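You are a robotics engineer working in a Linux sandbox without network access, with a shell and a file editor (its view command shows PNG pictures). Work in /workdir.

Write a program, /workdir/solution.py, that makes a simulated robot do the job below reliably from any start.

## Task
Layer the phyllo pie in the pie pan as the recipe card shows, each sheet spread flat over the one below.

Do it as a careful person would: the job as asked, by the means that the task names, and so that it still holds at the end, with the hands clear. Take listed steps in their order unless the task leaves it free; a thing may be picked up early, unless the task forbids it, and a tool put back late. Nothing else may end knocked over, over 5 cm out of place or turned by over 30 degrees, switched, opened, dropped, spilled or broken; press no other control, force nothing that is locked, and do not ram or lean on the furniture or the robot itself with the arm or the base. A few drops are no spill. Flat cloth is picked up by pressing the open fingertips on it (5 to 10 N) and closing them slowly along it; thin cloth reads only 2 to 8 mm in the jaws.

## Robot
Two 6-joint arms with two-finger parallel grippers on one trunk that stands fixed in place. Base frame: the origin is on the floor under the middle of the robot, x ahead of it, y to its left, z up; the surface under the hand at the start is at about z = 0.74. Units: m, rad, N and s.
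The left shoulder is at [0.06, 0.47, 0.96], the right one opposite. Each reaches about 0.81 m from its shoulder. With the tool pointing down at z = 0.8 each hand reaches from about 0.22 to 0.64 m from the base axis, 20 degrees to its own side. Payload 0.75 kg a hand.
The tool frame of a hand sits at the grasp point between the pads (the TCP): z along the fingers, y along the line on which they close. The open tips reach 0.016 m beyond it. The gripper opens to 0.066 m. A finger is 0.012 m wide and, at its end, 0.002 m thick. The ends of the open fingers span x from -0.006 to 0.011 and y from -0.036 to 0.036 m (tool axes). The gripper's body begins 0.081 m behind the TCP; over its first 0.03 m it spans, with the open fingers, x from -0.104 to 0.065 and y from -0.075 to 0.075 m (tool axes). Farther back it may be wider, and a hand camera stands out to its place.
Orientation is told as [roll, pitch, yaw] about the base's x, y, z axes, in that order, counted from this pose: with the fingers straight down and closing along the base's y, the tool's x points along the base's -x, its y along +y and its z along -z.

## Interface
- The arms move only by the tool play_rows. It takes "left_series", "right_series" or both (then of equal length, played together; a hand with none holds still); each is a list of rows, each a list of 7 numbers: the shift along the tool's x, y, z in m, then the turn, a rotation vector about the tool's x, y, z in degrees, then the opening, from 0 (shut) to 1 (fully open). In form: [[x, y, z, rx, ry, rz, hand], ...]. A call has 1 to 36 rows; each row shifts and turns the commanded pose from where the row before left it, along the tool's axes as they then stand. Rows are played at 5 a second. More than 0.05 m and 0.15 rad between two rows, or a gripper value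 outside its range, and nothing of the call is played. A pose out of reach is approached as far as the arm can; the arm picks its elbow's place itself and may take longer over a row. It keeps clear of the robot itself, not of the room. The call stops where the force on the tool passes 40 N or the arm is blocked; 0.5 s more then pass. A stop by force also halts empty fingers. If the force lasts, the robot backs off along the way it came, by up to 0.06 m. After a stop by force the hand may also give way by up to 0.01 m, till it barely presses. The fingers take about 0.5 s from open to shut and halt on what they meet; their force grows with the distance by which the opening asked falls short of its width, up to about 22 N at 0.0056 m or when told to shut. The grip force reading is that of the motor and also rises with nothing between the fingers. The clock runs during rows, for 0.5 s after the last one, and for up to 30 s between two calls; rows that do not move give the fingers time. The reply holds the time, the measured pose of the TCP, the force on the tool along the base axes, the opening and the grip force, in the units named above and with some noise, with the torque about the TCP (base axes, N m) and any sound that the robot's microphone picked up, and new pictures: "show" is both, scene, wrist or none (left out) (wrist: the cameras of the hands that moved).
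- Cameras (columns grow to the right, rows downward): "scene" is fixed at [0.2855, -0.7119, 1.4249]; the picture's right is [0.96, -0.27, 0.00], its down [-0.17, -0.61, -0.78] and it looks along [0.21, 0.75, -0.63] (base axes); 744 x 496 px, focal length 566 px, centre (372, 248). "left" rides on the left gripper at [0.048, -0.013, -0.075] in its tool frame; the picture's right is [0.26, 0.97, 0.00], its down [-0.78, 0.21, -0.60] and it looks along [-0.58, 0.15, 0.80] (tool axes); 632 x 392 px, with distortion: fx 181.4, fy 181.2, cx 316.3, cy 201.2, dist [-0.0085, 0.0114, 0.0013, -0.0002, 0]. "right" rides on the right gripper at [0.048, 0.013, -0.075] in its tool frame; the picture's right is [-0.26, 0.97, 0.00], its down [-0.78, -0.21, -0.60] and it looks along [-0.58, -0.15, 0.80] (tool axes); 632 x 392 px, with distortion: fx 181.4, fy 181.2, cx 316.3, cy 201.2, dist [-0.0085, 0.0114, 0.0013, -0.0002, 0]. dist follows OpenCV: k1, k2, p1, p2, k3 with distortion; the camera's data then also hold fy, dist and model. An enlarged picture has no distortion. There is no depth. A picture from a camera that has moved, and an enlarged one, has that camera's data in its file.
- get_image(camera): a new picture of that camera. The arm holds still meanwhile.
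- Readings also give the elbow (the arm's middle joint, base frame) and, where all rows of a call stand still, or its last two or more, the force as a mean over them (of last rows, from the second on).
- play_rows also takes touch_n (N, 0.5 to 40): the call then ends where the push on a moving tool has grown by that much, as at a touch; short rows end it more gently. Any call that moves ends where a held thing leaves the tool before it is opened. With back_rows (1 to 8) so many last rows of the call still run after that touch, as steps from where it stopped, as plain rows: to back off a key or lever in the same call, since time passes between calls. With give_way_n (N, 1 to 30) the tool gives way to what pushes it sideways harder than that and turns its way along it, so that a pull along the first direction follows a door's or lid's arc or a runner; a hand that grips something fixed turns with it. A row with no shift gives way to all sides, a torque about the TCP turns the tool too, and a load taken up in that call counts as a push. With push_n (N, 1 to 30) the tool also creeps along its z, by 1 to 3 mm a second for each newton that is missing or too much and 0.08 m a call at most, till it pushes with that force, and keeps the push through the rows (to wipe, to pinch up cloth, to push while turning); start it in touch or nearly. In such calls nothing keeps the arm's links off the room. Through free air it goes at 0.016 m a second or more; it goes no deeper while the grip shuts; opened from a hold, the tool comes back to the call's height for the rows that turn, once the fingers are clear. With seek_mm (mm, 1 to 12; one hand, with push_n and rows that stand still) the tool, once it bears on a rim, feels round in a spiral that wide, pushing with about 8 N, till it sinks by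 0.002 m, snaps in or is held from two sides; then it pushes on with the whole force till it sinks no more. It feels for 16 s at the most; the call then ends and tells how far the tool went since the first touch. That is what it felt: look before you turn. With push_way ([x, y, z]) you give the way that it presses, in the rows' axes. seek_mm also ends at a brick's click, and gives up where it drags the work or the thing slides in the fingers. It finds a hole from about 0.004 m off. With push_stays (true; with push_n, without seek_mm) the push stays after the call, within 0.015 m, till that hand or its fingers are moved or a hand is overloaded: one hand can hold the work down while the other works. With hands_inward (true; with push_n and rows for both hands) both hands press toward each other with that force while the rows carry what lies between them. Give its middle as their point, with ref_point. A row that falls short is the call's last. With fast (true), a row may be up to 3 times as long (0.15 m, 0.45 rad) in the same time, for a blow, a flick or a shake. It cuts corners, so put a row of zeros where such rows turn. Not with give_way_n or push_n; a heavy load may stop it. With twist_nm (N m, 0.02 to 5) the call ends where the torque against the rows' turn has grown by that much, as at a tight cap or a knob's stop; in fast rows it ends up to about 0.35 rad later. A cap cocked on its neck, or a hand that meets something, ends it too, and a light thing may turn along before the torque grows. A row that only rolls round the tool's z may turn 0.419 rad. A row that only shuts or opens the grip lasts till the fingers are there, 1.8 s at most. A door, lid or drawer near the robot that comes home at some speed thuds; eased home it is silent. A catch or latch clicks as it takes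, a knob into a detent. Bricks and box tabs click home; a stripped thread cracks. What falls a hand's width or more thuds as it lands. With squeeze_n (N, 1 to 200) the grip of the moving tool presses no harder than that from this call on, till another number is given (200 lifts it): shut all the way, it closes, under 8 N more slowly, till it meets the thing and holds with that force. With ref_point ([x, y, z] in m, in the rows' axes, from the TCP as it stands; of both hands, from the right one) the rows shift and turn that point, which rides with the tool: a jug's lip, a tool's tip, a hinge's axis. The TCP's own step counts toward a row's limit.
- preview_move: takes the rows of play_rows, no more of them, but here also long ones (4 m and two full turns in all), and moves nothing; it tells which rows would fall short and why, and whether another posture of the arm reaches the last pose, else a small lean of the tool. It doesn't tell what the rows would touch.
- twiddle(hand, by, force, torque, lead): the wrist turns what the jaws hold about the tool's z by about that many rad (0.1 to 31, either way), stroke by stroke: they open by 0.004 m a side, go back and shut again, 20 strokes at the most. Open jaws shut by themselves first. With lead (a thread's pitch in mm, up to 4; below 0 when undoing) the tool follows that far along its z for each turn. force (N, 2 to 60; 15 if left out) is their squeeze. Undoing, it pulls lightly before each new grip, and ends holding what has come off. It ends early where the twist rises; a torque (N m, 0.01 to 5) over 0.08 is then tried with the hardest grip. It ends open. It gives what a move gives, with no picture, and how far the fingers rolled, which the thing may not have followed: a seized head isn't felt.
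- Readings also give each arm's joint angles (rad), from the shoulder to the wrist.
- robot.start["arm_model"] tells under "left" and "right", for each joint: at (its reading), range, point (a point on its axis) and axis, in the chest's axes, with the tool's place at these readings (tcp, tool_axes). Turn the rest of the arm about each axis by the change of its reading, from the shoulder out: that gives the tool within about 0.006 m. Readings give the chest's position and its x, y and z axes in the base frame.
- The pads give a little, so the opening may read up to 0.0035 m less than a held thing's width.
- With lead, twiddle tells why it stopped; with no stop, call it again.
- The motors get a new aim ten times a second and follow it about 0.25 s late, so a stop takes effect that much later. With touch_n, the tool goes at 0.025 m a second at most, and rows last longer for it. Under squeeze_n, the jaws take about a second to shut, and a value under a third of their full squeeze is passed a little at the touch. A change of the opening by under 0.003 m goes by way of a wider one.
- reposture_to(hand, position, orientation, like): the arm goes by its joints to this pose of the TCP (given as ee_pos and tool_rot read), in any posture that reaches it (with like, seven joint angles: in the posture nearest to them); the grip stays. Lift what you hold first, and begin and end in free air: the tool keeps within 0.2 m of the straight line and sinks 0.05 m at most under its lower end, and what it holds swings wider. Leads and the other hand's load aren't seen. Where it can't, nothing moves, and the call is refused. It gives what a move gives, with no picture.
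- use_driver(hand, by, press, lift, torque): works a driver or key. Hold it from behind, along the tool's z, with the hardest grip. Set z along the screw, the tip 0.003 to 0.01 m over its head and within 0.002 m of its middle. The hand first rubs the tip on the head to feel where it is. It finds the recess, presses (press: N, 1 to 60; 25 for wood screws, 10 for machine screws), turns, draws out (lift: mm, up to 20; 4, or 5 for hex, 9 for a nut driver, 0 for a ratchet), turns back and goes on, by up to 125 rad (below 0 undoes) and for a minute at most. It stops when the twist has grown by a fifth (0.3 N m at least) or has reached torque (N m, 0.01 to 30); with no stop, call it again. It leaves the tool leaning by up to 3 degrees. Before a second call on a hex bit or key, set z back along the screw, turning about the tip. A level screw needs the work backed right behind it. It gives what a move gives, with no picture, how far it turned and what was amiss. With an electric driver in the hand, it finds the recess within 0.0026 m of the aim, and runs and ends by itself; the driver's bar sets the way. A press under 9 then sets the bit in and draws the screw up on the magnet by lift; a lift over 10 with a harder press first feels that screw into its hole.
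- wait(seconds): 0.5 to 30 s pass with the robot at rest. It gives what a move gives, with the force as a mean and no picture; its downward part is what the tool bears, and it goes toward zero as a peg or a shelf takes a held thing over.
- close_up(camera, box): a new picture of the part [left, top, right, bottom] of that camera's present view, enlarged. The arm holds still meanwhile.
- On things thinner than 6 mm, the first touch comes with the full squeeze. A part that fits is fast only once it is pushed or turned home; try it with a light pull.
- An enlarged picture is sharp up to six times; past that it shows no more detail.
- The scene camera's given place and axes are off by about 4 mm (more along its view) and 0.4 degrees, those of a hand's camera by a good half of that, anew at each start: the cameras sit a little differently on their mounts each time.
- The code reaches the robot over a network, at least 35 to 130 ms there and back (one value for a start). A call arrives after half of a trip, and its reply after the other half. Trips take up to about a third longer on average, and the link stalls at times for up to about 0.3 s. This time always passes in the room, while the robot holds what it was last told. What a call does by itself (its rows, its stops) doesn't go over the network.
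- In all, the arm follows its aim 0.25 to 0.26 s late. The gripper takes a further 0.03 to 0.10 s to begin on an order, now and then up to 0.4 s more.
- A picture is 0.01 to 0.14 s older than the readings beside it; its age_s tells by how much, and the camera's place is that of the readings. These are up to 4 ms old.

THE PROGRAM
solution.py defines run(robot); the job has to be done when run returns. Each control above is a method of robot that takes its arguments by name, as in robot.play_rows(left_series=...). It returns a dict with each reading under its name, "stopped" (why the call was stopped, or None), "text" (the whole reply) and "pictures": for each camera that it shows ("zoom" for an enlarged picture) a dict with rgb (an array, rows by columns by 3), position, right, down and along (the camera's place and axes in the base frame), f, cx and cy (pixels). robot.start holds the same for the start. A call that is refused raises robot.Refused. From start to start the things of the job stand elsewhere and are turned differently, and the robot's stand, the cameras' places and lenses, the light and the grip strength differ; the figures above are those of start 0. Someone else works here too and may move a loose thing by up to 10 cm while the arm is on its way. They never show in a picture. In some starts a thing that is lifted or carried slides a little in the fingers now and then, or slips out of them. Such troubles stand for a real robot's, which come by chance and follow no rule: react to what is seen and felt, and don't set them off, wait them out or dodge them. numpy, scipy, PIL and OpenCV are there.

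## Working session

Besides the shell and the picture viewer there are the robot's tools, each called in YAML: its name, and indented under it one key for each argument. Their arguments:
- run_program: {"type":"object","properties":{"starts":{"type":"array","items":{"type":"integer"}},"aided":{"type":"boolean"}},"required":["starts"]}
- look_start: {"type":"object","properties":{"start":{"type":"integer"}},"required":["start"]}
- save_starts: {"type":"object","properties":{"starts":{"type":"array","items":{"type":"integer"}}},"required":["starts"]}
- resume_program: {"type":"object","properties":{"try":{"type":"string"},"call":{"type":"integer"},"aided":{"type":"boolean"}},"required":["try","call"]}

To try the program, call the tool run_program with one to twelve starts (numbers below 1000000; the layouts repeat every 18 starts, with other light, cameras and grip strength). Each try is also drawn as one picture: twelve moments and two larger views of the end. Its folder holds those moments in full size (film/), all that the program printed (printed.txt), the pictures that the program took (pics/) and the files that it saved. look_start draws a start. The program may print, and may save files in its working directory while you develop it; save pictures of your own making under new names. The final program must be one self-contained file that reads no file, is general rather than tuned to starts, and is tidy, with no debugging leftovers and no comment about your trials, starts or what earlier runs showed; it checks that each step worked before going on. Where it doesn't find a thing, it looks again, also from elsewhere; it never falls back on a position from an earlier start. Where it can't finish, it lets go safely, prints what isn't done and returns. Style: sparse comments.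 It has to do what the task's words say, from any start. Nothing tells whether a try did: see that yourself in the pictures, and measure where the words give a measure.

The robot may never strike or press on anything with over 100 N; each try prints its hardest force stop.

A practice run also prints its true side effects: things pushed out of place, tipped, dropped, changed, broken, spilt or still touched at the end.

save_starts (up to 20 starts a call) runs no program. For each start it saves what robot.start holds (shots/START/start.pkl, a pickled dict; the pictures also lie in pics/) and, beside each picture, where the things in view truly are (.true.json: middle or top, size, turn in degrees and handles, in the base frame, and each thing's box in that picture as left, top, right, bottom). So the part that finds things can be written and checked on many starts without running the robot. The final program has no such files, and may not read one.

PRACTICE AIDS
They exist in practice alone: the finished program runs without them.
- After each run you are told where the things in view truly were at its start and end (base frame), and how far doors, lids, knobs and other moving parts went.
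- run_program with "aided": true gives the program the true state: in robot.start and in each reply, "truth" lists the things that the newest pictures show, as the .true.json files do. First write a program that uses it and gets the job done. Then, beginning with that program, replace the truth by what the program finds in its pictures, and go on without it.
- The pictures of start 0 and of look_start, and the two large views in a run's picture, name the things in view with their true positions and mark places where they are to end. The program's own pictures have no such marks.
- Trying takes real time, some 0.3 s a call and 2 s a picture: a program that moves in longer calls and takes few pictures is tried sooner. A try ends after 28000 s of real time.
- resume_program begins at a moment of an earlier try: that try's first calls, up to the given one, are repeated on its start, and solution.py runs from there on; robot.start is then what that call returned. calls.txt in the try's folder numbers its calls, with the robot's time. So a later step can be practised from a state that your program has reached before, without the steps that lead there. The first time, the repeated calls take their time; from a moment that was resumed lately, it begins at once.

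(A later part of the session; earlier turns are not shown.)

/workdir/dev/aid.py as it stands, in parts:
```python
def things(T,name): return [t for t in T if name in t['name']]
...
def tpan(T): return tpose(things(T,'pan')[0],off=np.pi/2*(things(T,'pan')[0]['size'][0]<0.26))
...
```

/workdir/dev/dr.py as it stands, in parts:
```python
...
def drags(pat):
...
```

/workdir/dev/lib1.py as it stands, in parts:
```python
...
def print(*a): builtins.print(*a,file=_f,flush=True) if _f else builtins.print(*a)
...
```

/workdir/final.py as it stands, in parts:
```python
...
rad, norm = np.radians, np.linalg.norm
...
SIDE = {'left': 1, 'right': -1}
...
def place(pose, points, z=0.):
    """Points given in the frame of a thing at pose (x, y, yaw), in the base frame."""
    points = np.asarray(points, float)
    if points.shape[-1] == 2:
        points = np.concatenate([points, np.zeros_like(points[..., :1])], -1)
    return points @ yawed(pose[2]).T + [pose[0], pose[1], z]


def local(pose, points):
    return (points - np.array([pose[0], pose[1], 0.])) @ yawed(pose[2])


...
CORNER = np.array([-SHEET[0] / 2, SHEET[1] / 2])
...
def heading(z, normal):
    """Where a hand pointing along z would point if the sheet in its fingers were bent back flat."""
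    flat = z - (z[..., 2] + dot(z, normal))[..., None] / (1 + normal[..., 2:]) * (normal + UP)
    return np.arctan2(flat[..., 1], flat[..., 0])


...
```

View /tmp/m.png

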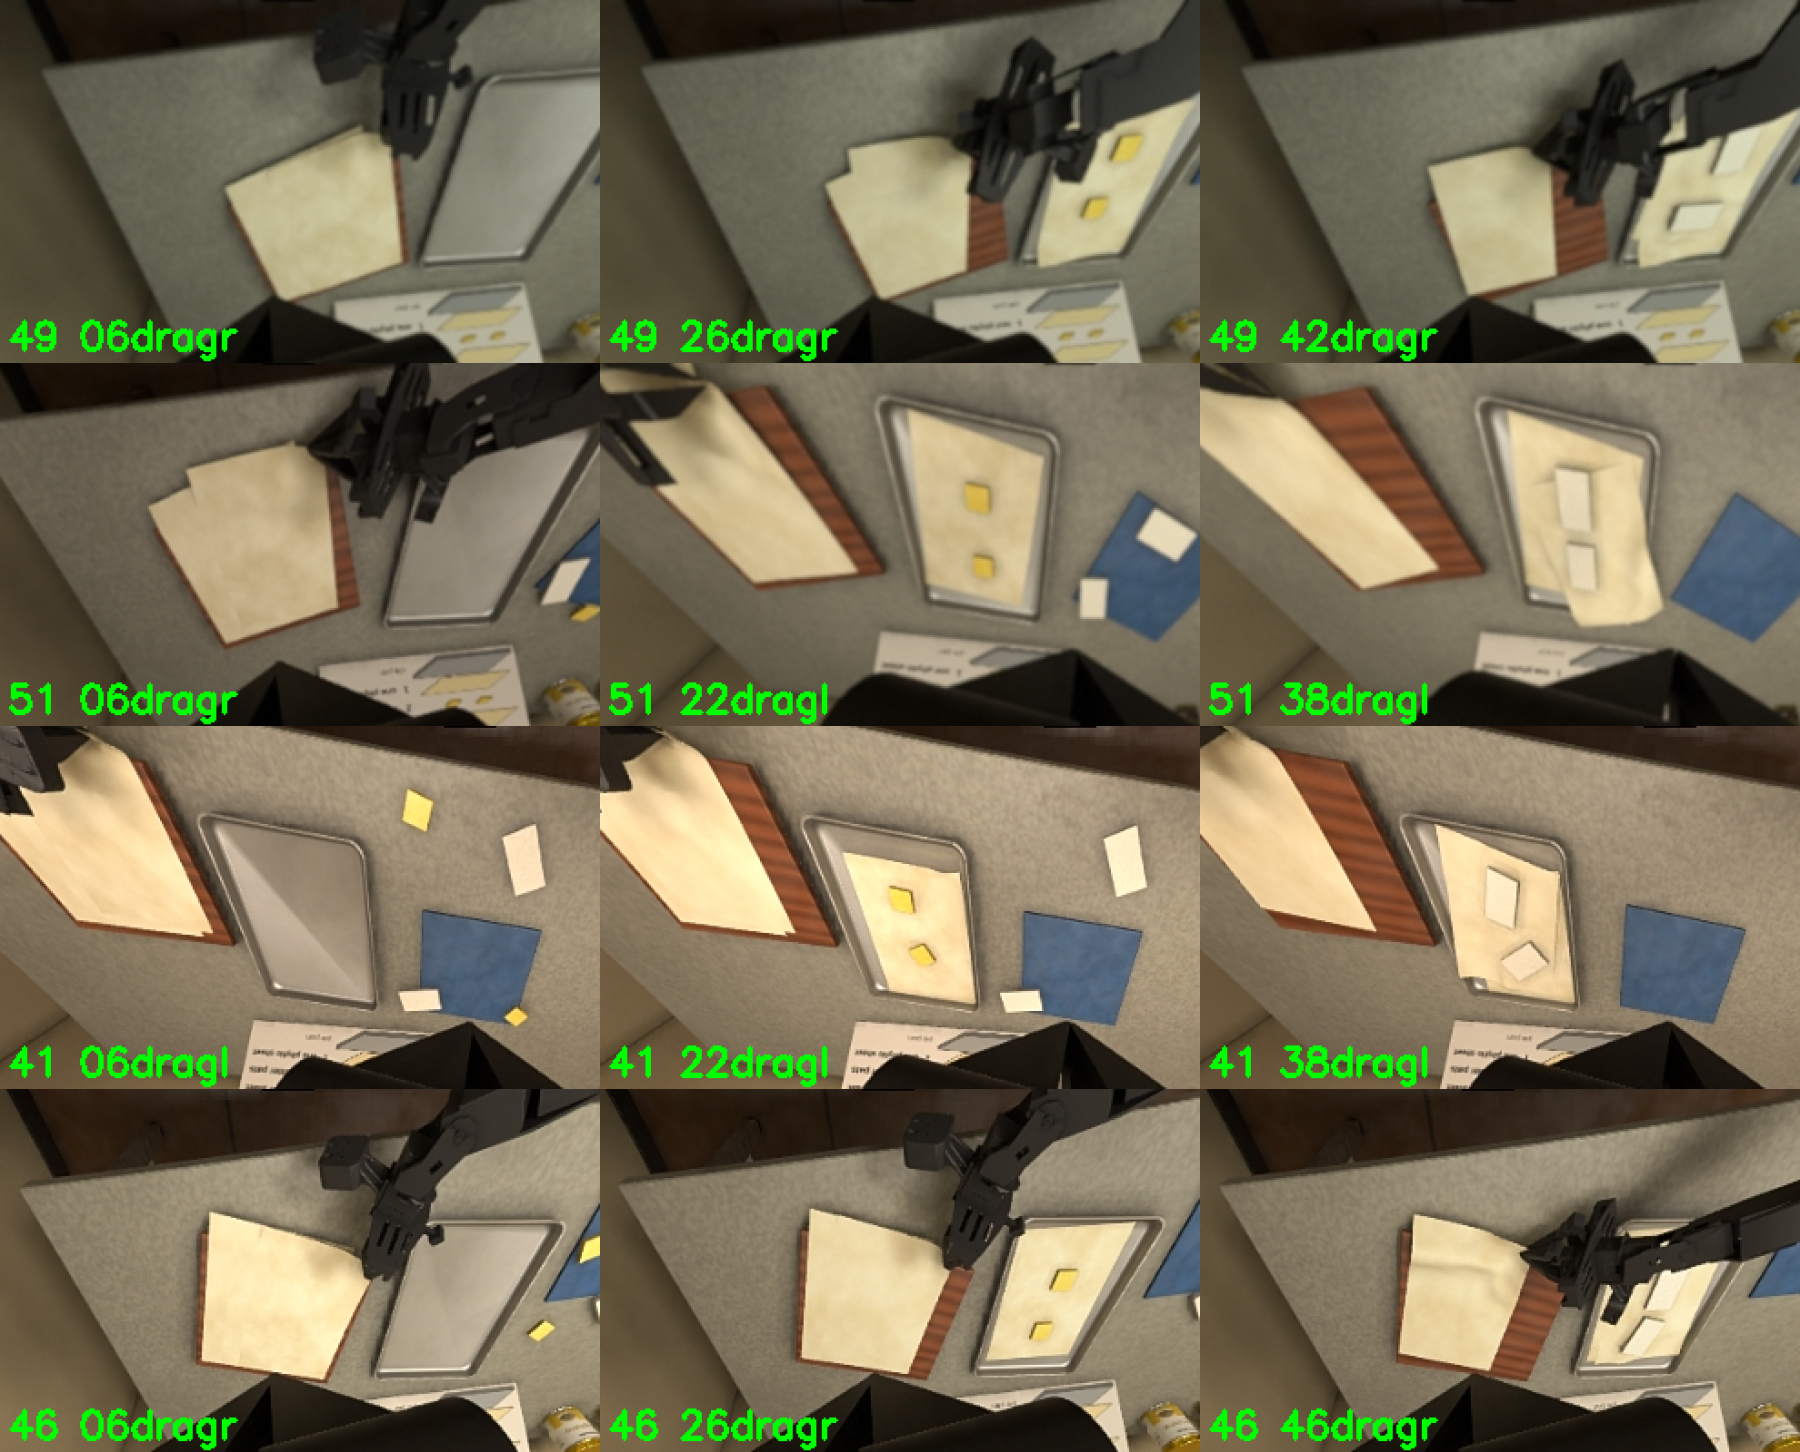

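```bash
cd /workdir; cat > dev/d6.py <<'E'
exec(open('/workdir/dev/dr.py').read().split("if __name__")[0])
def rigid(K):
    M=np.array([CORNER*(1,1),CORNER*(1,-1),-CORNER,CORNER*(-1,1)]); P=K[:,:2]-K[:,:2].mean(0)
    return np.r_[K[:,:2].mean(0),np.arctan2((M[:,0]*P[:,1]-M[:,1]*P[:,0]).sum(),(M*P).sum())]
rows=[]
for d in [x for a in sys.argv[1:] if a[0]!='-' for x in drags(a)]:
    P=d['plan']; R=[r for r in d['rec'] if r['K'] is not None]
    if len(R)<6 or not things(d['T'],'pan'): continue
    pan=tpan(d['T']); K=local(pan,R[-1]['K']); s=rigid(K)
    if norm(s[:2])>0.1: continue
    g,e=R[0],R[4]; K0=g['K']; dd=K0[3]-K0[0]+K0[2]-K0[1]; y0=np.arctan2(dd[1],dd[0]); dd=K0[2]-K0[3]; y0=np.arctan2(dd[1],dd[0])+np.pi/2
    h=lambda r:heading(r['R'][:,2],-P.flip*r['R'][:,1]); sk=h(g)-y0; pred=h(e)-sk-pan[2]
    A=place(s,CORNER)[:2]-CORNER; tip=local(pan,e['tip'])-local(d['pan'],P.tips[-1]); pit=lambda r:np.degrees(np.arcsin(-r['R'][2,2]))
    row=[d['n'],d['i'],SIDE[P.side],P.flip,np.degrees(sk),pit(g),pit(e),np.degrees(pred),np.degrees(s[2]-pred),*(s[:2]*1e3),*(A*1e3),*(tip*1e3),*((d['pan']-pan)[:2]*1e3),np.degrees(d['pan'][2]-pan[2])]; rows.append(row)
    if '-v' in sys.argv: print('%d/%d %2d %2d sk%4.0f p%3.0f %3.0f pred%4.0f res%4.0f mid %3.0f,%3.0f A %3.0f,%3.0f tip %3.0f,%3.0f,%3.0f pan %3.0f,%3.0f,%2.0f'%tuple(row))
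X=np.array(rows)
for side in(1,-1):
    for flip in(1,-1):
        m=(X[:,2]==side)&(X[:,3]==flip)
        if m.any(): print(side,flip,m.sum(),'pred,res,mid,A mean',X[m,7:13].mean(0),'std',X[m,7:13].std(0),'tip-pan',(X[m,13:15]-X[m,16:18]).mean(0),(X[m,13:15]-X[m,16:18]).std(0))
for i in range(3): m=X[:,1]==i; print('sheet',i,X[m,7:13].mean(0),X[m,7:13].std(0))
E
python dev/d6.py 025 030 -v; python dev/d6.py 025;  python dev/d6.py 030
```

```text
36/0 -1  1 sk -10 p 40  40 pred  -2 res   5 mid  -1,  5 A  -5, -1 tip   7,  2, -3 pan   4, -1,-1
36/1 -1  1 sk -10 p 40  35 pred  -1 res   1 mid  -4,  0 A  -3,  2 tip   6,  2, -1 pan   4, -2,-1
36/2 -1  1 sk -10 p 40  35 pred  -1 res   2 mid   2,  6 A  -0,  4 tip   5,  4, -3 pan   3, -0,-1
37/0  1  1 sk -57 p 51  41 pred  -3 res   8 mid   9, 13 A   2,  1 tip  -2, -5,  2 pan  -5, -5,-0
37/1  1  1 sk -66 p 40  45 pred  -0 res  -5 mid   1,  4 A  10, 15 tip  -4, -5,  2 pan  -4, -4,-0
37/2  1  1 sk -72 p 35  30 pred  -3 res  -3 mid   2,  1 A  13, 14 tip  -4, -2,  1 pan  -5, -3, 0
38/0 -1  1 sk  -2 p 30  41 pred   0 res  -2 mid   4, -1 A   7,  2 tip  10,  3, -1 pan   6, -2,-2
38/1 -1  1 sk -11 p 41  35 pred  -2 res   3 mid   4,  6 A   3,  5 tip   7,  4, -3 pan   1, -0,-3
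38/2 -1  1 sk -12 p 40  35 pred  -1 res   4 mid   8, 12 A   4,  5 tip   6,  6, -2 pan   2,  0,-3
39/0 -1 -1 sk -16 p 40  40 pred  -1 res  -7 mid  -9, -8 A   6,  9 tip  11,  4, -1 pan   6,  1,-2
39/1 -1  1 sk -17 p 40  36 pred   0 res   2 mid   5, 12 A   2,  7 tip   6,  7, -3 pan   0,  2,-2
39/2 -1  1 sk -13 p 40  40 pred  -5 res   4 mid  11,  7 A  12,  9 tip  11,  9, -1 pan   4,  2,-4
40/0  1  1 sk -64 p 45  40 pred  -1 res   4 mid   5, 12 A   1,  7 tip   9,  6,  4 pan   5,  6, 0
40/1  1  1 sk -64 p 46  40 pred  -1 res  -1 mid  -9,  7 A  -5, 11 tip   6,  7,  1 pan   4,  7, 0
40/2  1  1 sk -67 p 41  40 pred   2 res  -1 mid  -7, 11 A  -8,  9 tip   8,  8,  2 pan   5,  6, 0
41/0 -1  1 sk   2 p 73  40 pred  -4 res   5 mid  18, 13 A  16, 11 tip   8,  1, -2 pan   2, -2,-2
41/1 -1  1 sk   2 p 73  35 pred  -4 res   3 mid  17,  8 A  17,  9 tip   8,  0, -3 pan   5, -5,-3
41/2 -1  1 sk -37 p 73  51 pred   6 res -13 mid  10, -4 A  21, 10 tip   9, -2, -4 pan   6, -5,-3
42/0 -1  1 sk   0 p 30  65 pred   3 res  -3 mid -11, -7 A -10, -6 tip   0, -1, -1 pan   0, -3, 0
42/1  1  1 sk -34 p 41  65 pred  -1 res   3 mid -11, 11 A -15,  6 tip   1, -3,  3 pan  -2, -1, 0
42/2 -1  1 sk  -4 p 30  65 pred  -2 res  -2 mid -16, -2 A  -9,  7 tip  -0,  1, -1 pan  -0, -2, 0
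43/0 -1  1 sk -12 p 51  65 pred   1 res   4 mid   4,  6 A  -3, -5 tip  -1,  4, -2 pan  -2,  1,-0
43/1 -1  1 sk -16 p 45  65 pred   1 res   2 mid  -3, 10 A  -8,  3 tip  -1,  1, -3 pan  -3,  0,-0
43/2 -1  1 sk -11 p 45  58 pred  -1 res   2 mid  -7,  1 A  -9, -2 tip  -1,  4, -2 pan  -2,  1, 0
44/0 -1 -1 sk -13 p 41  41 pred   4 res   2 mid   6,  4 A  -1, -7 tip  10, -2, -1 pan   8, -0, 1
45/0  1 -1 sk -16 p 46  45 pred   3 res   0 mid  -7,  4 A -12, -4 tip   4,  4,  1 pan   4,  8, 1
45/1  1  1 sk -61 p 45  36 pred  -2 res   2 mid  -2, 12 A  -3, 12 tip   2, 11, -4 pan   2,  9, 1
45/2  1  1 sk -62 p 40  36 pred  -3 res   4 mid   2, 15 A  -0, 12 tip   3, 10,  1 pan   2,  9, 1
47/0 -1  1 sk  -3 p 35  45 pred   2 res   3 mid   5,  9 A  -3, -3 tip  -1,  8, -1 pan  -6,  4,-2
47/1 -1  1 sk  -4 p 40  45 pred   3 res   2 mid   4,  7 A  -3, -3 tip   2,  8, -1 pan  -3,  3,-3
47/2 -1 -1 sk -10 p 30  40 pred   3 res   4 mid   9,  5 A  -1,-11 tip   5,  6, -1 pan   0,  4,-1
48/0  1 -1 sk -34 p 51  73 pred  -1 res  16 mid   7, 14 A -12,-20 tip   1,  1,  3 pan  -2,  2,-0
48/1  1  1 sk -67 p 46  35 pred   1 res  -2 mid   1,  2 A   3,  4 tip   5, -2,  5 pan  -0,  1,-0
48/2  1  1 sk -59 p 40  35 pred  -1 res  -2 mid   2,  1 A   7,  7 tip   3,  2,  2 pan   2,  2,-1
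39/0 -1  1 sk -12 p 40  41 pred  -0 res   9 mid  18,  8 A   7,-10 tip  13, -0, -3 pan   8, -0,-2
39/2 -1  1 sk -16 p 40  35 pred  -2 res   0 mid  20,  1 A  22,  4 tip  15, -1, -4 pan   4,  2,-3
41/0 -1  1 sk   1 p 73  40 pred  -3 res   3 mid  17,  9 A  16,  8 tip   8,  1, -2 pan   2, -2,-2
41/1 -1  1 sk  -2 p 73  35 pred  -7 res  -4 mid  -2,-10 A  17, 12 tip   3, -1, -4 pan   1, -4,-2
41/2 -1  1 sk  -3 p 73  31 pred  -5 res   6 mid  16, 10 A  15,  8 tip   8,  0, -4 pan   3, -5,-3
42/0 -1  1 sk  15 p 30  58 pred  -1 res   2 mid -11, -8 A -12, -9 tip  -1, -1, -1 pan   0, -3, 0
42/1  1  1 sk -60 p 41  45 pred   1 res   3 mid   3, 12 A  -3,  4 tip   1, -1,  4 pan  -2, -1, 0
42/2  1  1 sk -60 p 35  45 pred   1 res   2 mid  -2, 12 A  -7,  4 tip  -1, -1,  1 pan  -1, -0, 0
43/0 -1  1 sk -16 p 41  65 pred   2 res  -3 mid -12, 10 A -11, 12 tip  -2,  4, -1 pan  -2,  1,-0
43/1 -1  1 sk -16 p 40  65 pred   1 res   0 mid   0, 12 A  -3,  9 tip  -2,  5, -2 pan  -2,  0,-0
43/2 -1  1 sk -12 p 45  58 pred   5 res   1 mid  -3,  7 A -12, -6 tip  -5,  0, -2 pan  -3,  1, 0
44/0 -1  1 sk -14 p 40  40 pred  -2 res  -0 mid -11, -7 A  -8, -4 tip   2, -2, -4 pan   3,  0, 0
44/1 -1  1 sk -14 p 35  36 pred  -1 res   6 mid  -2,  1 A  -9, -9 tip   2, -0, -5 pan   4,  2, 1
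44/2 -1  1 sk -14 p 36  36 pred  -1 res   0 mid  -9,  0 A  -8,  2 tip   4,  2, -5 pan   3,  2, 0
46/0  1 -1 sk   2 p 30  40 pred   1 res   5 mid  -9, -0 A -16,-11 tip  -2,  8,  1 pan  -1, 11, 2
46/1  1 -1 sk  -5 p 31  35 pred   1 res   6 mid  -6,  6 A -17,-11 tip  -1,  6,  2 pan  -0,  8, 2
46/2  1  1 sk -51 p 35  40 pred  -5 res   4 mid  -8,  2 A  -6,  5 tip   2,  7,  0 pan   2,  4, 1
48/0  1 -1 sk -35 p 52  73 pred   0 res  10 mid   5, 12 A -10,-12 tip   1,  3,  2 pan  -2,  2,-0
48/1  1  1 sk -64 p 45  35 pred  -2 res  -0 mid  -1,  2 A   3,  7 tip  -0, -2,  2 pan  -0,  1,-0
48/2  1  1 sk -79 p 30  30 pred   4 res   1 mid   8, 14 A   2,  4 tip   5,  2,  3 pan   2,  1,-0
49/0  1 -1 sk -21 p 40  51 pred   0 res   7 mid  20,  0 A  10,-16 tip   4, -2,  7 pan  -2, -0,-0
49/1  1  1 sk -38 p 59  40 pred -12 res   1 mid  -7,-13 A  13,  8 tip  -6,  0,  2 pan  -5,  1, 0
49/2  1  1 sk -58 p 46  36 pred  -8 res  -1 mid  -7,-10 A  10,  8 tip  -1,  1,  4 pan  -2,  1, 0
50/0  1 -1 sk -15 p 40  40 pred   2 res   8 mid  -0, -3 A -14,-25 tip  -7,  6,  5 pan  -7, 11, 2
50/1  1  1 sk -57 p 40  35 pred  -2 res   0 mid -11, -4 A  -8, -0 tip   2,  9, -0 pan   3,  8, 1
50/2  1  1 sk -57 p 40  36 pred  -2 res   1 mid  -8, -2 A  -7, -1 tip   5, 10,  1 pan   5,  8, 0
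51/0  1  1 sk -72 p 41  40 pred  -6 res   1 mid  -7, -6 A   3,  6 tip   1,  3,  5 pan  -3,  5,-0
51/1 -1  1 sk  19 p 65  35 pred   1 res  18 mid  33, 32 A  10,-13 tip  -3, 10, -1 pan  -3,  9,-0
51/2 -1  1 sk  -6 p 51  35 pred  20 res   2 mid  27, 27 A   3,-24 tip   0, 10, -2 pan  -2,  9,-1
52/0  1  1 sk -61 p 51  41 pred   4 res  -2 mid -27, -7 A -30,-11 tip  -7,  5,  4 pan -10,  2,-1
52/1  1  1 sk -60 p 46  35 pred  -5 res -12 mid -35,-38 A  -5, -7 tip  11,  6,  1 pan  11,  5,-0
52/2  1  1 sk -68 p 46  31 pred   3 res   3 mid -24,  8 A -33, -4 tip  16,  4, -2 pan  13,  3,-0
53/0 -1  1 sk -32 p 45  45 pred   2 res   3 mid   7,  5 A   1, -4 tip   7, -5, -1 pan   2, -8,-2
53/1 -1  1 sk -37 p 40  51 pred   1 res  -0 mid   4,  3 A   3,  1 tip   3,  1, -5 pan   1, -6,-2
53/2 -1  1 sk -37 p 40  46 pred   1 res   1 mid   1,  0 A  -3, -5 tip   1, -3, -2 pan  -0, -6,-1
1 1 24 pred,res,mid,A mean [-1.8  0.3 -5.4  2.4 -2.6  5.1] std [ 3.7  3.8 10.5 11.7 11.1  6.3] tip-pan [1.7 0.3] [1.6 1.6]
1 -1 7 pred,res,mid,A mean [  1.    7.5   1.4   4.8 -10.1 -14.1] std [1.3 4.6 9.4 6.1 8.4 6.3] tip-pan [ 1.3 -2.3] [2.4 1.9]
-1 1 35 pred,res,mid,A mean [0.2 1.8 4.  5.4 1.7 0.7] std [ 4.4  4.7 11.4  8.6 10.1  8. ] tip-pan [2.7 2.7] [2.8 2.4]
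-1 -1 3 pred,res,mid,A mean [ 1.9 -0.6  2.3  0.2  1.2 -3.3] std [2.2 4.8 7.8 5.8 3.3 8.7] tip-pan [3.9 1.3] [1.5 1.9]
sheet 0 [-0.   3.2  0.9  3.2 -3.3 -3.8] [ 2.5  4.9 11.4  7.5 10.6  9.5]
sheet 1 [-1.3  1.3 -0.9  3.7  0.1  3.2] [ 3.3  5.4 11.9 12.7  9.1  7.6]
sheet 2 [0.3 0.8 1.2 5.3 0.3 2.6] [ 5.5  3.8 11.4  7.8 11.9  8.4]
1 1 11 pred,res,mid,A mean [-1.1  0.6 -0.6  8.   0.5  9. ] std [1.5 3.8 5.8 5.1 7.6 4.1] tip-pan [2.2 0.2] [1.5 1.4]
1 -1 2 pred,res,mid,A mean [  1.1   8.2   0.2   9.1 -12.  -12.1] std [2.2 8.  7.3 5.4 0.4 8.1] tip-pan [ 1.6 -2.4] [1.4 1.2]
-1 1 18 pred,res,mid,A mean [-0.3  1.2  2.7  4.9  1.6  3. ] std [2.7 4.2 8.6 5.6 9.4 5.2] tip-pan [3.3 3.8] [2.1 1.6]
-1 -1 3 pred,res,mid,A mean [ 1.9 -0.6  2.3  0.2  1.2 -3.3] std [2.2 4.8 7.8 5.8 3.3 8.7] tip-pan [3.9 1.3] [1.5 1.9]
sheet 0 [ 0.1  2.8  2.6  5.3 -1.3 -1.4] [2.4 5.7 7.9 7.3 8.  8.1]
sheet 1 [-0.5  0.9  0.3  7.3 -0.1  6.4] [1.8 2.6 7.3 3.8 8.3 4.9]
sheet 2 [-0.5 -0.2  1.4  4.8  2.7  5.9] [3.1 4.9 8.  5.8 9.4 6.8]
1 1 13 pred,res,mid,A mean [-2.3  0.  -9.5 -2.4 -5.1  1.8] std [ 4.8  3.8 11.9 13.4 12.8  5.9] tip-pan [1.3 0.4] [1.6 1.7]
1 -1 5 pred,res,mid,A mean [  0.9   7.2   1.8   3.1  -9.4 -14.9] std [ 0.7  1.8 10.1  5.5  9.8  5.1] tip-pan [ 1.1 -2.2] [2.7 2.2]
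-1 1 17 pred,res,mid,A mean [ 0.7  2.6  5.5  5.9  1.7 -1.7] std [ 5.6  5.  13.6 10.8 10.9  9.6] tip-pan [2.1 1.6] [3.3 2.7]
sheet 0 [-0.2  3.5 -0.8  1.1 -5.3 -6.3] [ 2.6  4.1 13.9  7.2 12.4 10.1]
sheet 1 [-2.1  1.6 -2.2  0.2  0.3  0. ] [ 4.1  7.1 15.1 16.9  9.8  8.4]
sheet 2 [ 0.9  1.7  1.   5.7 -2.  -0.4] [ 7.   1.9 13.9  9.2 13.4  8.5]
```

```bash
cd /workdir; cat > dev/d7.py <<'E'
exec(open('/workdir/dev/dr.py').read().split("if __name__")[0])
mm=lambda v:'%3d,%3d,%3d'%tuple(np.round(v*1e3))
for d in [x for a in sys.argv[1:] if a[0]!='-' for x in drags(a)]:
    P=d['plan']; R=[r for r in d['rec'] if r['K'] is not None]
    if len(R)<6 or not things(d['T'],'pan'): continue
    pan=tpan(d['T']); g=R[0]; off=g['R'].T@(g['K'][0]-g['tip'])
    if norm(off)>0.06: continue
    print('%d/%d %s%+d'%(d['n'],d['i'],P.side[0],P.flip),'off',mm(off),'|',' | '.join(mm(r['K'][0]-r['tip']-r['R']@off) for r in R[1:5]),'| A end',mm(local(pan,R[4]['K'][0])-np.r_[CORNER,0.744]),'laid',mm(local(pan,R[-1]['K'][0])-np.r_[CORNER,0.744]))
E
python dev/d7.py 030 025
```

```text
39/0 r+1 off  -2, -2,-24 |   2,  0, -2 |   1,  1, -2 |   4,  4,  1 |   4,  4,  1 | A end  24,-13, 41 laid   9,-11,  1
39/1 r+1 off  35, 13,  0 |  16, 22, 35 |   9, 26, 34 |   3, 37, 33 | -26,-342,  3 | A end -29,-384, 19 laid -29,-384, 19
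39/2 r+1 off  -2, -1,-21 |   3,  0, -2 |   2,  1, -2 |   2,  6,  1 |   0,  4,  0 | A end  23,-11, 59 laid  23, -1, 40
41/0 r+1 off -18,  0,-10 |  -1,  2, -1 |  -1,  0, -1 |  -3,  3, -2 |   0,  2,  2 | A end  23,  3, 38 laid  16,  7,  3
41/1 r+1 off -19,  2, -7 |   4, -8,  4 |   6, -8,  5 |   6, -3,  7 |   2,  2, -1 | A end  22,  2, 39 laid  20,  9,  3
41/2 r+1 off -19,  1,-11 |   3, -3,  1 |   1,  0, -1 |   2,  0,  4 |   2,  0,  4 | A end  24,  2, 59 laid  16,  5,  6
42/0 r+1 off -14,  4,-22 |  -1,  1,  0 |  -1,  3,  1 |   0,  4,  1 |   1,  5,  2 | A end   7, -7, 49 laid -13,-10,  1
42/1 l+1 off   7,  0,-25 |  -1,  2, -2 |  -2,  2, -1 |   1,  0, -1 |   1,  1, -1 | A end  10, -6, 59 laid  -1,  4,  3
42/2 l+1 off   5,  2,-24 |  -1, -1,  0 |  -1,  0,  1 |   0, -1,  0 |   0,  1,  0 | A end   7, -4, 67 laid  -5,  1, 13
43/0 r+1 off -10,  4,-20 |   6,  2,  1 |   6,  4,  1 |   1,  5,  0 |   3,  4, -1 | A end  15,  1, 43 laid  -1,  1, 42
43/1 r+1 off  -9, -1,-17 |   4,  5, -1 |   3,  7, -1 |  -1,  7, -2 |   3,  5,  0 | A end  20, -1, 53 laid   2,  6, 34
43/2 r+1 off   2,  0,-25 |   5,  3,  1 |   5,  6, -1 |   0,  4, -3 |   1,  3, -2 | A end   5,-18, 67 laid  -8, -9, 38
44/0 r+1 off  -3,  1,-29 |   1,  0,  0 |   1,  1,  1 |  -2,  1,  5 |  -2,  1,  4 | A end   0,-12, 44 laid  -9, -3,  1
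44/1 r+1 off   0,  1,-29 |   1, -1,  2 |   1,  0,  1 |  -3,  1,  0 |  -2,  0,  0 | A end  -1,-14, 48 laid  -8, -9,  4
44/2 r+1 off  -2,  2,-29 |   2,  0,  1 |   2,  1,  2 |  -1,  2,  6 |  -2,  3,  5 | A end   1, -7, 64 laid  -6, -3,  1
46/0 l-1 off   2,  4,-26 |   3,  0,  3 |   2, -1,  4 |  -5,  0,  1 |  -5,  0,  0 | A end  -1,-14, 47 laid -17,-11,  0
46/1 l-1 off   1,  3,-24 |   2,  1,  1 |   2,  0,  0 |  -5, -3,  1 |  -6, -3,  0 | A end  -3,-17, 55 laid -16,-13,  6
46/2 l+1 off   9,  2,-21 |   3, -2, -2 |   2,  1, -3 |  -3, -1,  0 |  -5, -1,  0 | A end   4, -4, 63 laid  -7, -1,  1
48/0 l-1 off -10, -2,-15 |   0,  1,  0 |   3,  0,  0 |   2, -1,  4 |   0,  0,  2 | A end  11,-18, 44 laid  -5,-17, 23
48/1 l+1 off   1,  2,-23 |   1,  0, -1 |   1,  0,  0 |   1,  0,  3 |  -1,  1,  2 | A end  13,  0, 54 laid   5,  6, 25
48/2 l+1 off  12,  2,-18 |   2,  0, -3 |   1,  1, -3 |  -2,  1,  2 |  -2,  1,  3 | A end  11, -3, 67 laid   3,  2, 23
49/0 l-1 off  -1,  3,-20 |  -1,  3, -7 |   1,  2, -5 |   8, -2,  4 |  10, -3,  4 | A end  26,-22, 54 laid  12,-17,  9
49/1 l+1 off -11, -1,-20 |  -5, -5, -2 |  -5, -8,  0 |   2, -2,  3 |   4, -2,  4 | A end  20,  0, 56 laid  14,  6,  8
49/2 l+1 off  -1,  4,-23 |  -2, -5,  2 |  -2, -7,  3 |   5, -1,  4 |   7, -4,  7 | A end  21, -1, 70 laid  11,  6,  7
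50/0 l-1 off -13,  3,-21 |   3, -1, -2 |   3, -3,  1 |  -1, -8,  4 |  -2, -8,  2 | A end  -4,-33, 46 laid -14,-26,  0
50/1 l+1 off  11,  3,-22 |   7, -1, -6 |   4, -2, -4 |  -6, -7, -1 |  -5, -8,  1 | A end   1, -6, 51 laid  -7, -1,  0
50/2 l+1 off  13,  7,-19 |   5, -2, -4 |   4, -3, -3 |  -2, -8,  1 |  -4, -8,  1 | A end   3, -8, 60 laid  -4, -5,  4
51/0 l+1 off   2, -2,-15 |   3, -3, -4 |   0,  0, -5 |  -3,  2, -4 |  -2,  2, -2 | A end  17, -1, 40 laid   3,  5,  7
51/1 r+1 off  -8, -3,-13 |   4, -7, -4 |   9, -8, -4 |  12, -9, -2 |  11, -9, -3 | A end  22,-15, 46 laid  12,-14,  4
51/2 r+1 off  13, -8,-22 |   1, -2, -3 |   0, -2, -4 |   4, -5, -2 |   1, -4, -4 | A end  13,-32, 56 laid   5,-25, 30
52/0 l+1 off  23,  1,-22 |  10,  2, -9 |   7, 10,-12 | -10, -2,-13 | -14, -4,-12 | A end -26,-15, 35 laid -24,-12, 25
52/1 l+1 off   8, -2, -9 |   8,  4,-12 |   6,  9,-14 | -17, -3,-16 | -20, -3,-16 | A end   4,-11, 31 laid  -4,-10,  7
52/2 l+1 off  31, -2,-20 |  12, -2, -8 |  11,  5,-12 | -19,  4,-15 | -24,  1,-16 | A end -17,-10, 51 laid -28, -5, 27
53/0 r+1 off  -4,  3,-22 |   3,  1,  0 |   3,  2,  1 |   0,  4,  3 |   0,  3,  2 | A end  15, -8, 40 laid   3, -5, 15
53/1 r+1 off  -1,  1,-19 |   2,  1,  0 |   4,  3,  1 |   0,  2,  1 |  -1,  3,  1 | A end  13, -6, 47 laid   4,  0, 12
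53/2 r+1 off  -3,  2,-19 |   3,  2,  2 |   3,  2,  1 |  -4,  3,  1 |  -4,  2,  1 | A end   8, -7, 61 laid   1, -7, 16
36/0 r+1 off   1,  5,-28 |   2, -2,  2 |   3, -2,  4 |   1,  2,  4 |   0,  3,  4 | A end   3, -8, 41 laid  -5, -2,  0
36/1 r+1 off  -7,  1,-27 |   2, -1,  1 |   2,  0,  2 |  -1,  3,  3 |  -2,  3, -1 | A end   5, -2, 52 laid  -3,  1,  8
36/2 r+1 off  -2,  2,-27 |   1, -1,  1 |   2,  2,  0 |   0,  2,  3 |   0,  1,  3 | A end   4, -6, 64 laid   1,  3, 10
37/0 l+1 off   5, -2,-23 |  -1,  0,  3 |  -1,  0,  3 |   4,  5,  5 |   4,  4,  4 | A end  12, -3, 50 laid   2,  2,  2
37/1 l+1 off  -8, -3,-27 |  -3,  1,  2 |  -2, -1,  2 |   3,  2, -2 |   3,  2, -2 | A end  24,  3, 56 laid  10, 15,  3
37/2 l+1 off  -1, -3,-27 |  -5,  2,  2 |  -4,  0,  3 |   2,  2, -3 |   3,  3, -4 | A end  19,  7, 62 laid  15, 13, 14
38/0 r+1 off  -8,  0,-24 |  -1, -1, -1 |  -1, -3, -2 |   3,  1,  3 |   2,  1,  3 | A end  16, -6, 46 laid   7,  2,  1
38/1 r+1 off  -9, -4,-24 |  -1,  0, -1 |  -2, -1, -4 |  -2,  4,  2 |  -2,  3,  3 | A end  13,  0, 56 laid   3,  5,  7
38/2 r+1 off  -6, -1,-21 |  -2, -1,  0 |  -2, -2, -2 |  -3,  3,  3 |  -3,  2,  2 | A end  11, -1, 63 laid   7,  2,  8
39/0 r-1 off  -4,  4,-27 |   3,  0, -1 |   3,  1, -1 |   1,  3, -1 |   1,  3, -2 | A end  15,-10, 42 laid   7,  7,  8
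39/1 r+1 off  -1, -4,-25 |   2,  2, -2 |   2,  2, -3 |   0,  6,  1 |   0,  6,  1 | A end  11,  0, 52 laid   3,  6, 11
39/2 r+1 off  -5, -2,-21 |   1,  1, -2 |   1,  1, -2 |   0,  6,  1 |   0,  6,  1 | A end  20,  6, 65 laid  13,  7,  9
40/0 l+1 off  10,  0,-24 |   3,  0, -3 |   3,  3, -2 |  -3,  2, -2 |  -4,  1, -2 | A end  13,  3, 46 laid   1,  7,  5
40/1 l+1 off  16, -2,-25 |   2,  1, -3 |   2,  4, -4 |  -4,  1, -6 |  -5,  2, -7 | A end   4,  2, 53 laid  -4, 11, 14
40/2 l+1 off  21,  4,-23 |   5, -2,  0 |   7,  1,  1 |  -1,  1, -4 |  -2, -2,  0 | A end   3, -1, 68 laid  -7,  7, 11
41/0 r+1 off -19,  0,-10 |   2, -1,  1 |   1,  0,  0 |  -3,  4, -5 |   3,  1,  4 | A end  26,  5, 40 laid  19,  9, 16
41/1 r+1 off -18,  0, -6 |   1,  0,  1 |   2,  0, -1 |   1,  1,  2 |   1,  1,  3 | A end  25,  3, 45 laid  21,  8, 12
41/2 r+1 off -15, -4,-17 |   1, -1,  0 |   1,  0, -2 |  -4,  3, -1 |  -3,  2,  0 | A end  27,  0, 61 laid  24,  6, 12
42/0 r+1 off  -5,  5,-29 |   1,  0,  2 |   2,  1,  4 |   1,  3,  0 |   2,  4,  0 | A end   7,-12, 51 laid -11, -6,  2
42/1 l+1 off   3,  0,-27 |   0, -1,  0 |   0,  0,  1 |  -4,  6,  4 |  -2,  6,  6 | A end  10,-10, 70 laid -14,  5,  2
42/2 r+1 off  -7,  4,-25 |   2,  0,  1 |   2,  2,  2 |   3,  4,  1 |   2,  4, -1 | A end  12, -6, 70 laid  -8,  6, 16
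43/0 r+1 off  -6,  2,-17 |   4,  2,  0 |   4,  3,  0 |   1,  2,  1 |   3,  2,  1 | A end  16, -5, 41 laid   0, -9, 18
43/1 r+1 off  -4,  0,-25 |   5,  5,  0 |   4,  7, -1 |   0,  6, -2 |   0,  6,  0 | A end  13, -6, 57 laid  -5,  0, 21
43/2 r+1 off   0,  1,-25 |   5,  5,  0 |   5,  7, -1 |   1,  3, -1 |   2,  4, -1 | A end   9, -8, 67 laid  -7, -6, 40
44/0 r-1 off  -3, -6,-33 |   2, -3,  2 |   1,  1,  1 |   7, -1,  6 |   5,  1,  3 | A end   8,-17, 44 laid  -1, -7,  6
45/0 l-1 off -11, -2,-30 |   3, -3,  4 |   2, -2,  5 |   1,  3,  2 |  -1,  4,  0 | A end  -1,-15, 45 laid -10, -6, 17
45/1 l+1 off  15,  1,-17 |  -1, -1,  0 |  -1,  0,  0 |  -1,  2, -1 |  -2,  2, -1 | A end   5,  3, 46 laid   1,  9, 23
45/2 l+1 off  12,  0,-19 |   1, -1,  0 |  -1,  1,  0 |   1,  2, -2 |   0,  3, -3 | A end   9,  6, 62 laid   1, 12, 18
47/0 r+1 off  -2, -3,-17 |   0, -2, -2 |  -2, -3, -5 |  -3,  2,  3 |  -1,  1,  3 | A end  10, -8, 43 laid  -4, -4,  2
47/1 r+1 off   1, -2,-19 |   2, -2, -2 |   1, -3, -4 |   0,  4,  4 |  -1,  3,  3 | A end  11, -9, 53 laid  -2, -5,  1
47/2 r-1 off  -7,  7,-23 |   0,  0,  0 |  -1, -2, -3 |  -2,  1, -4 |  -4,  0, -5 | A end   8,-19, 60 laid   1,-15, 11
48/0 l-1 off  -7, -1,-18 |   1,  0, -1 |   0,  0, -1 |   1, -1,  2 |  -1,  1,  1 | A end  13,-17, 48 laid  -6,-21, 19
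48/1 l+1 off   6,  2,-22 |   1,  0, -1 |   1, -1,  1 |  -3,  1,  2 |  -2,  0,  2 | A end  13, -2, 57 laid   9, -2, 49
48/2 l+1 off   2,  2,-21 |   3,  0, -1 |   1,  0,  0 |  -3,  1,  1 |  -3,  0,  2 | A end  12,  2, 64 laid  10,  2, 60
```

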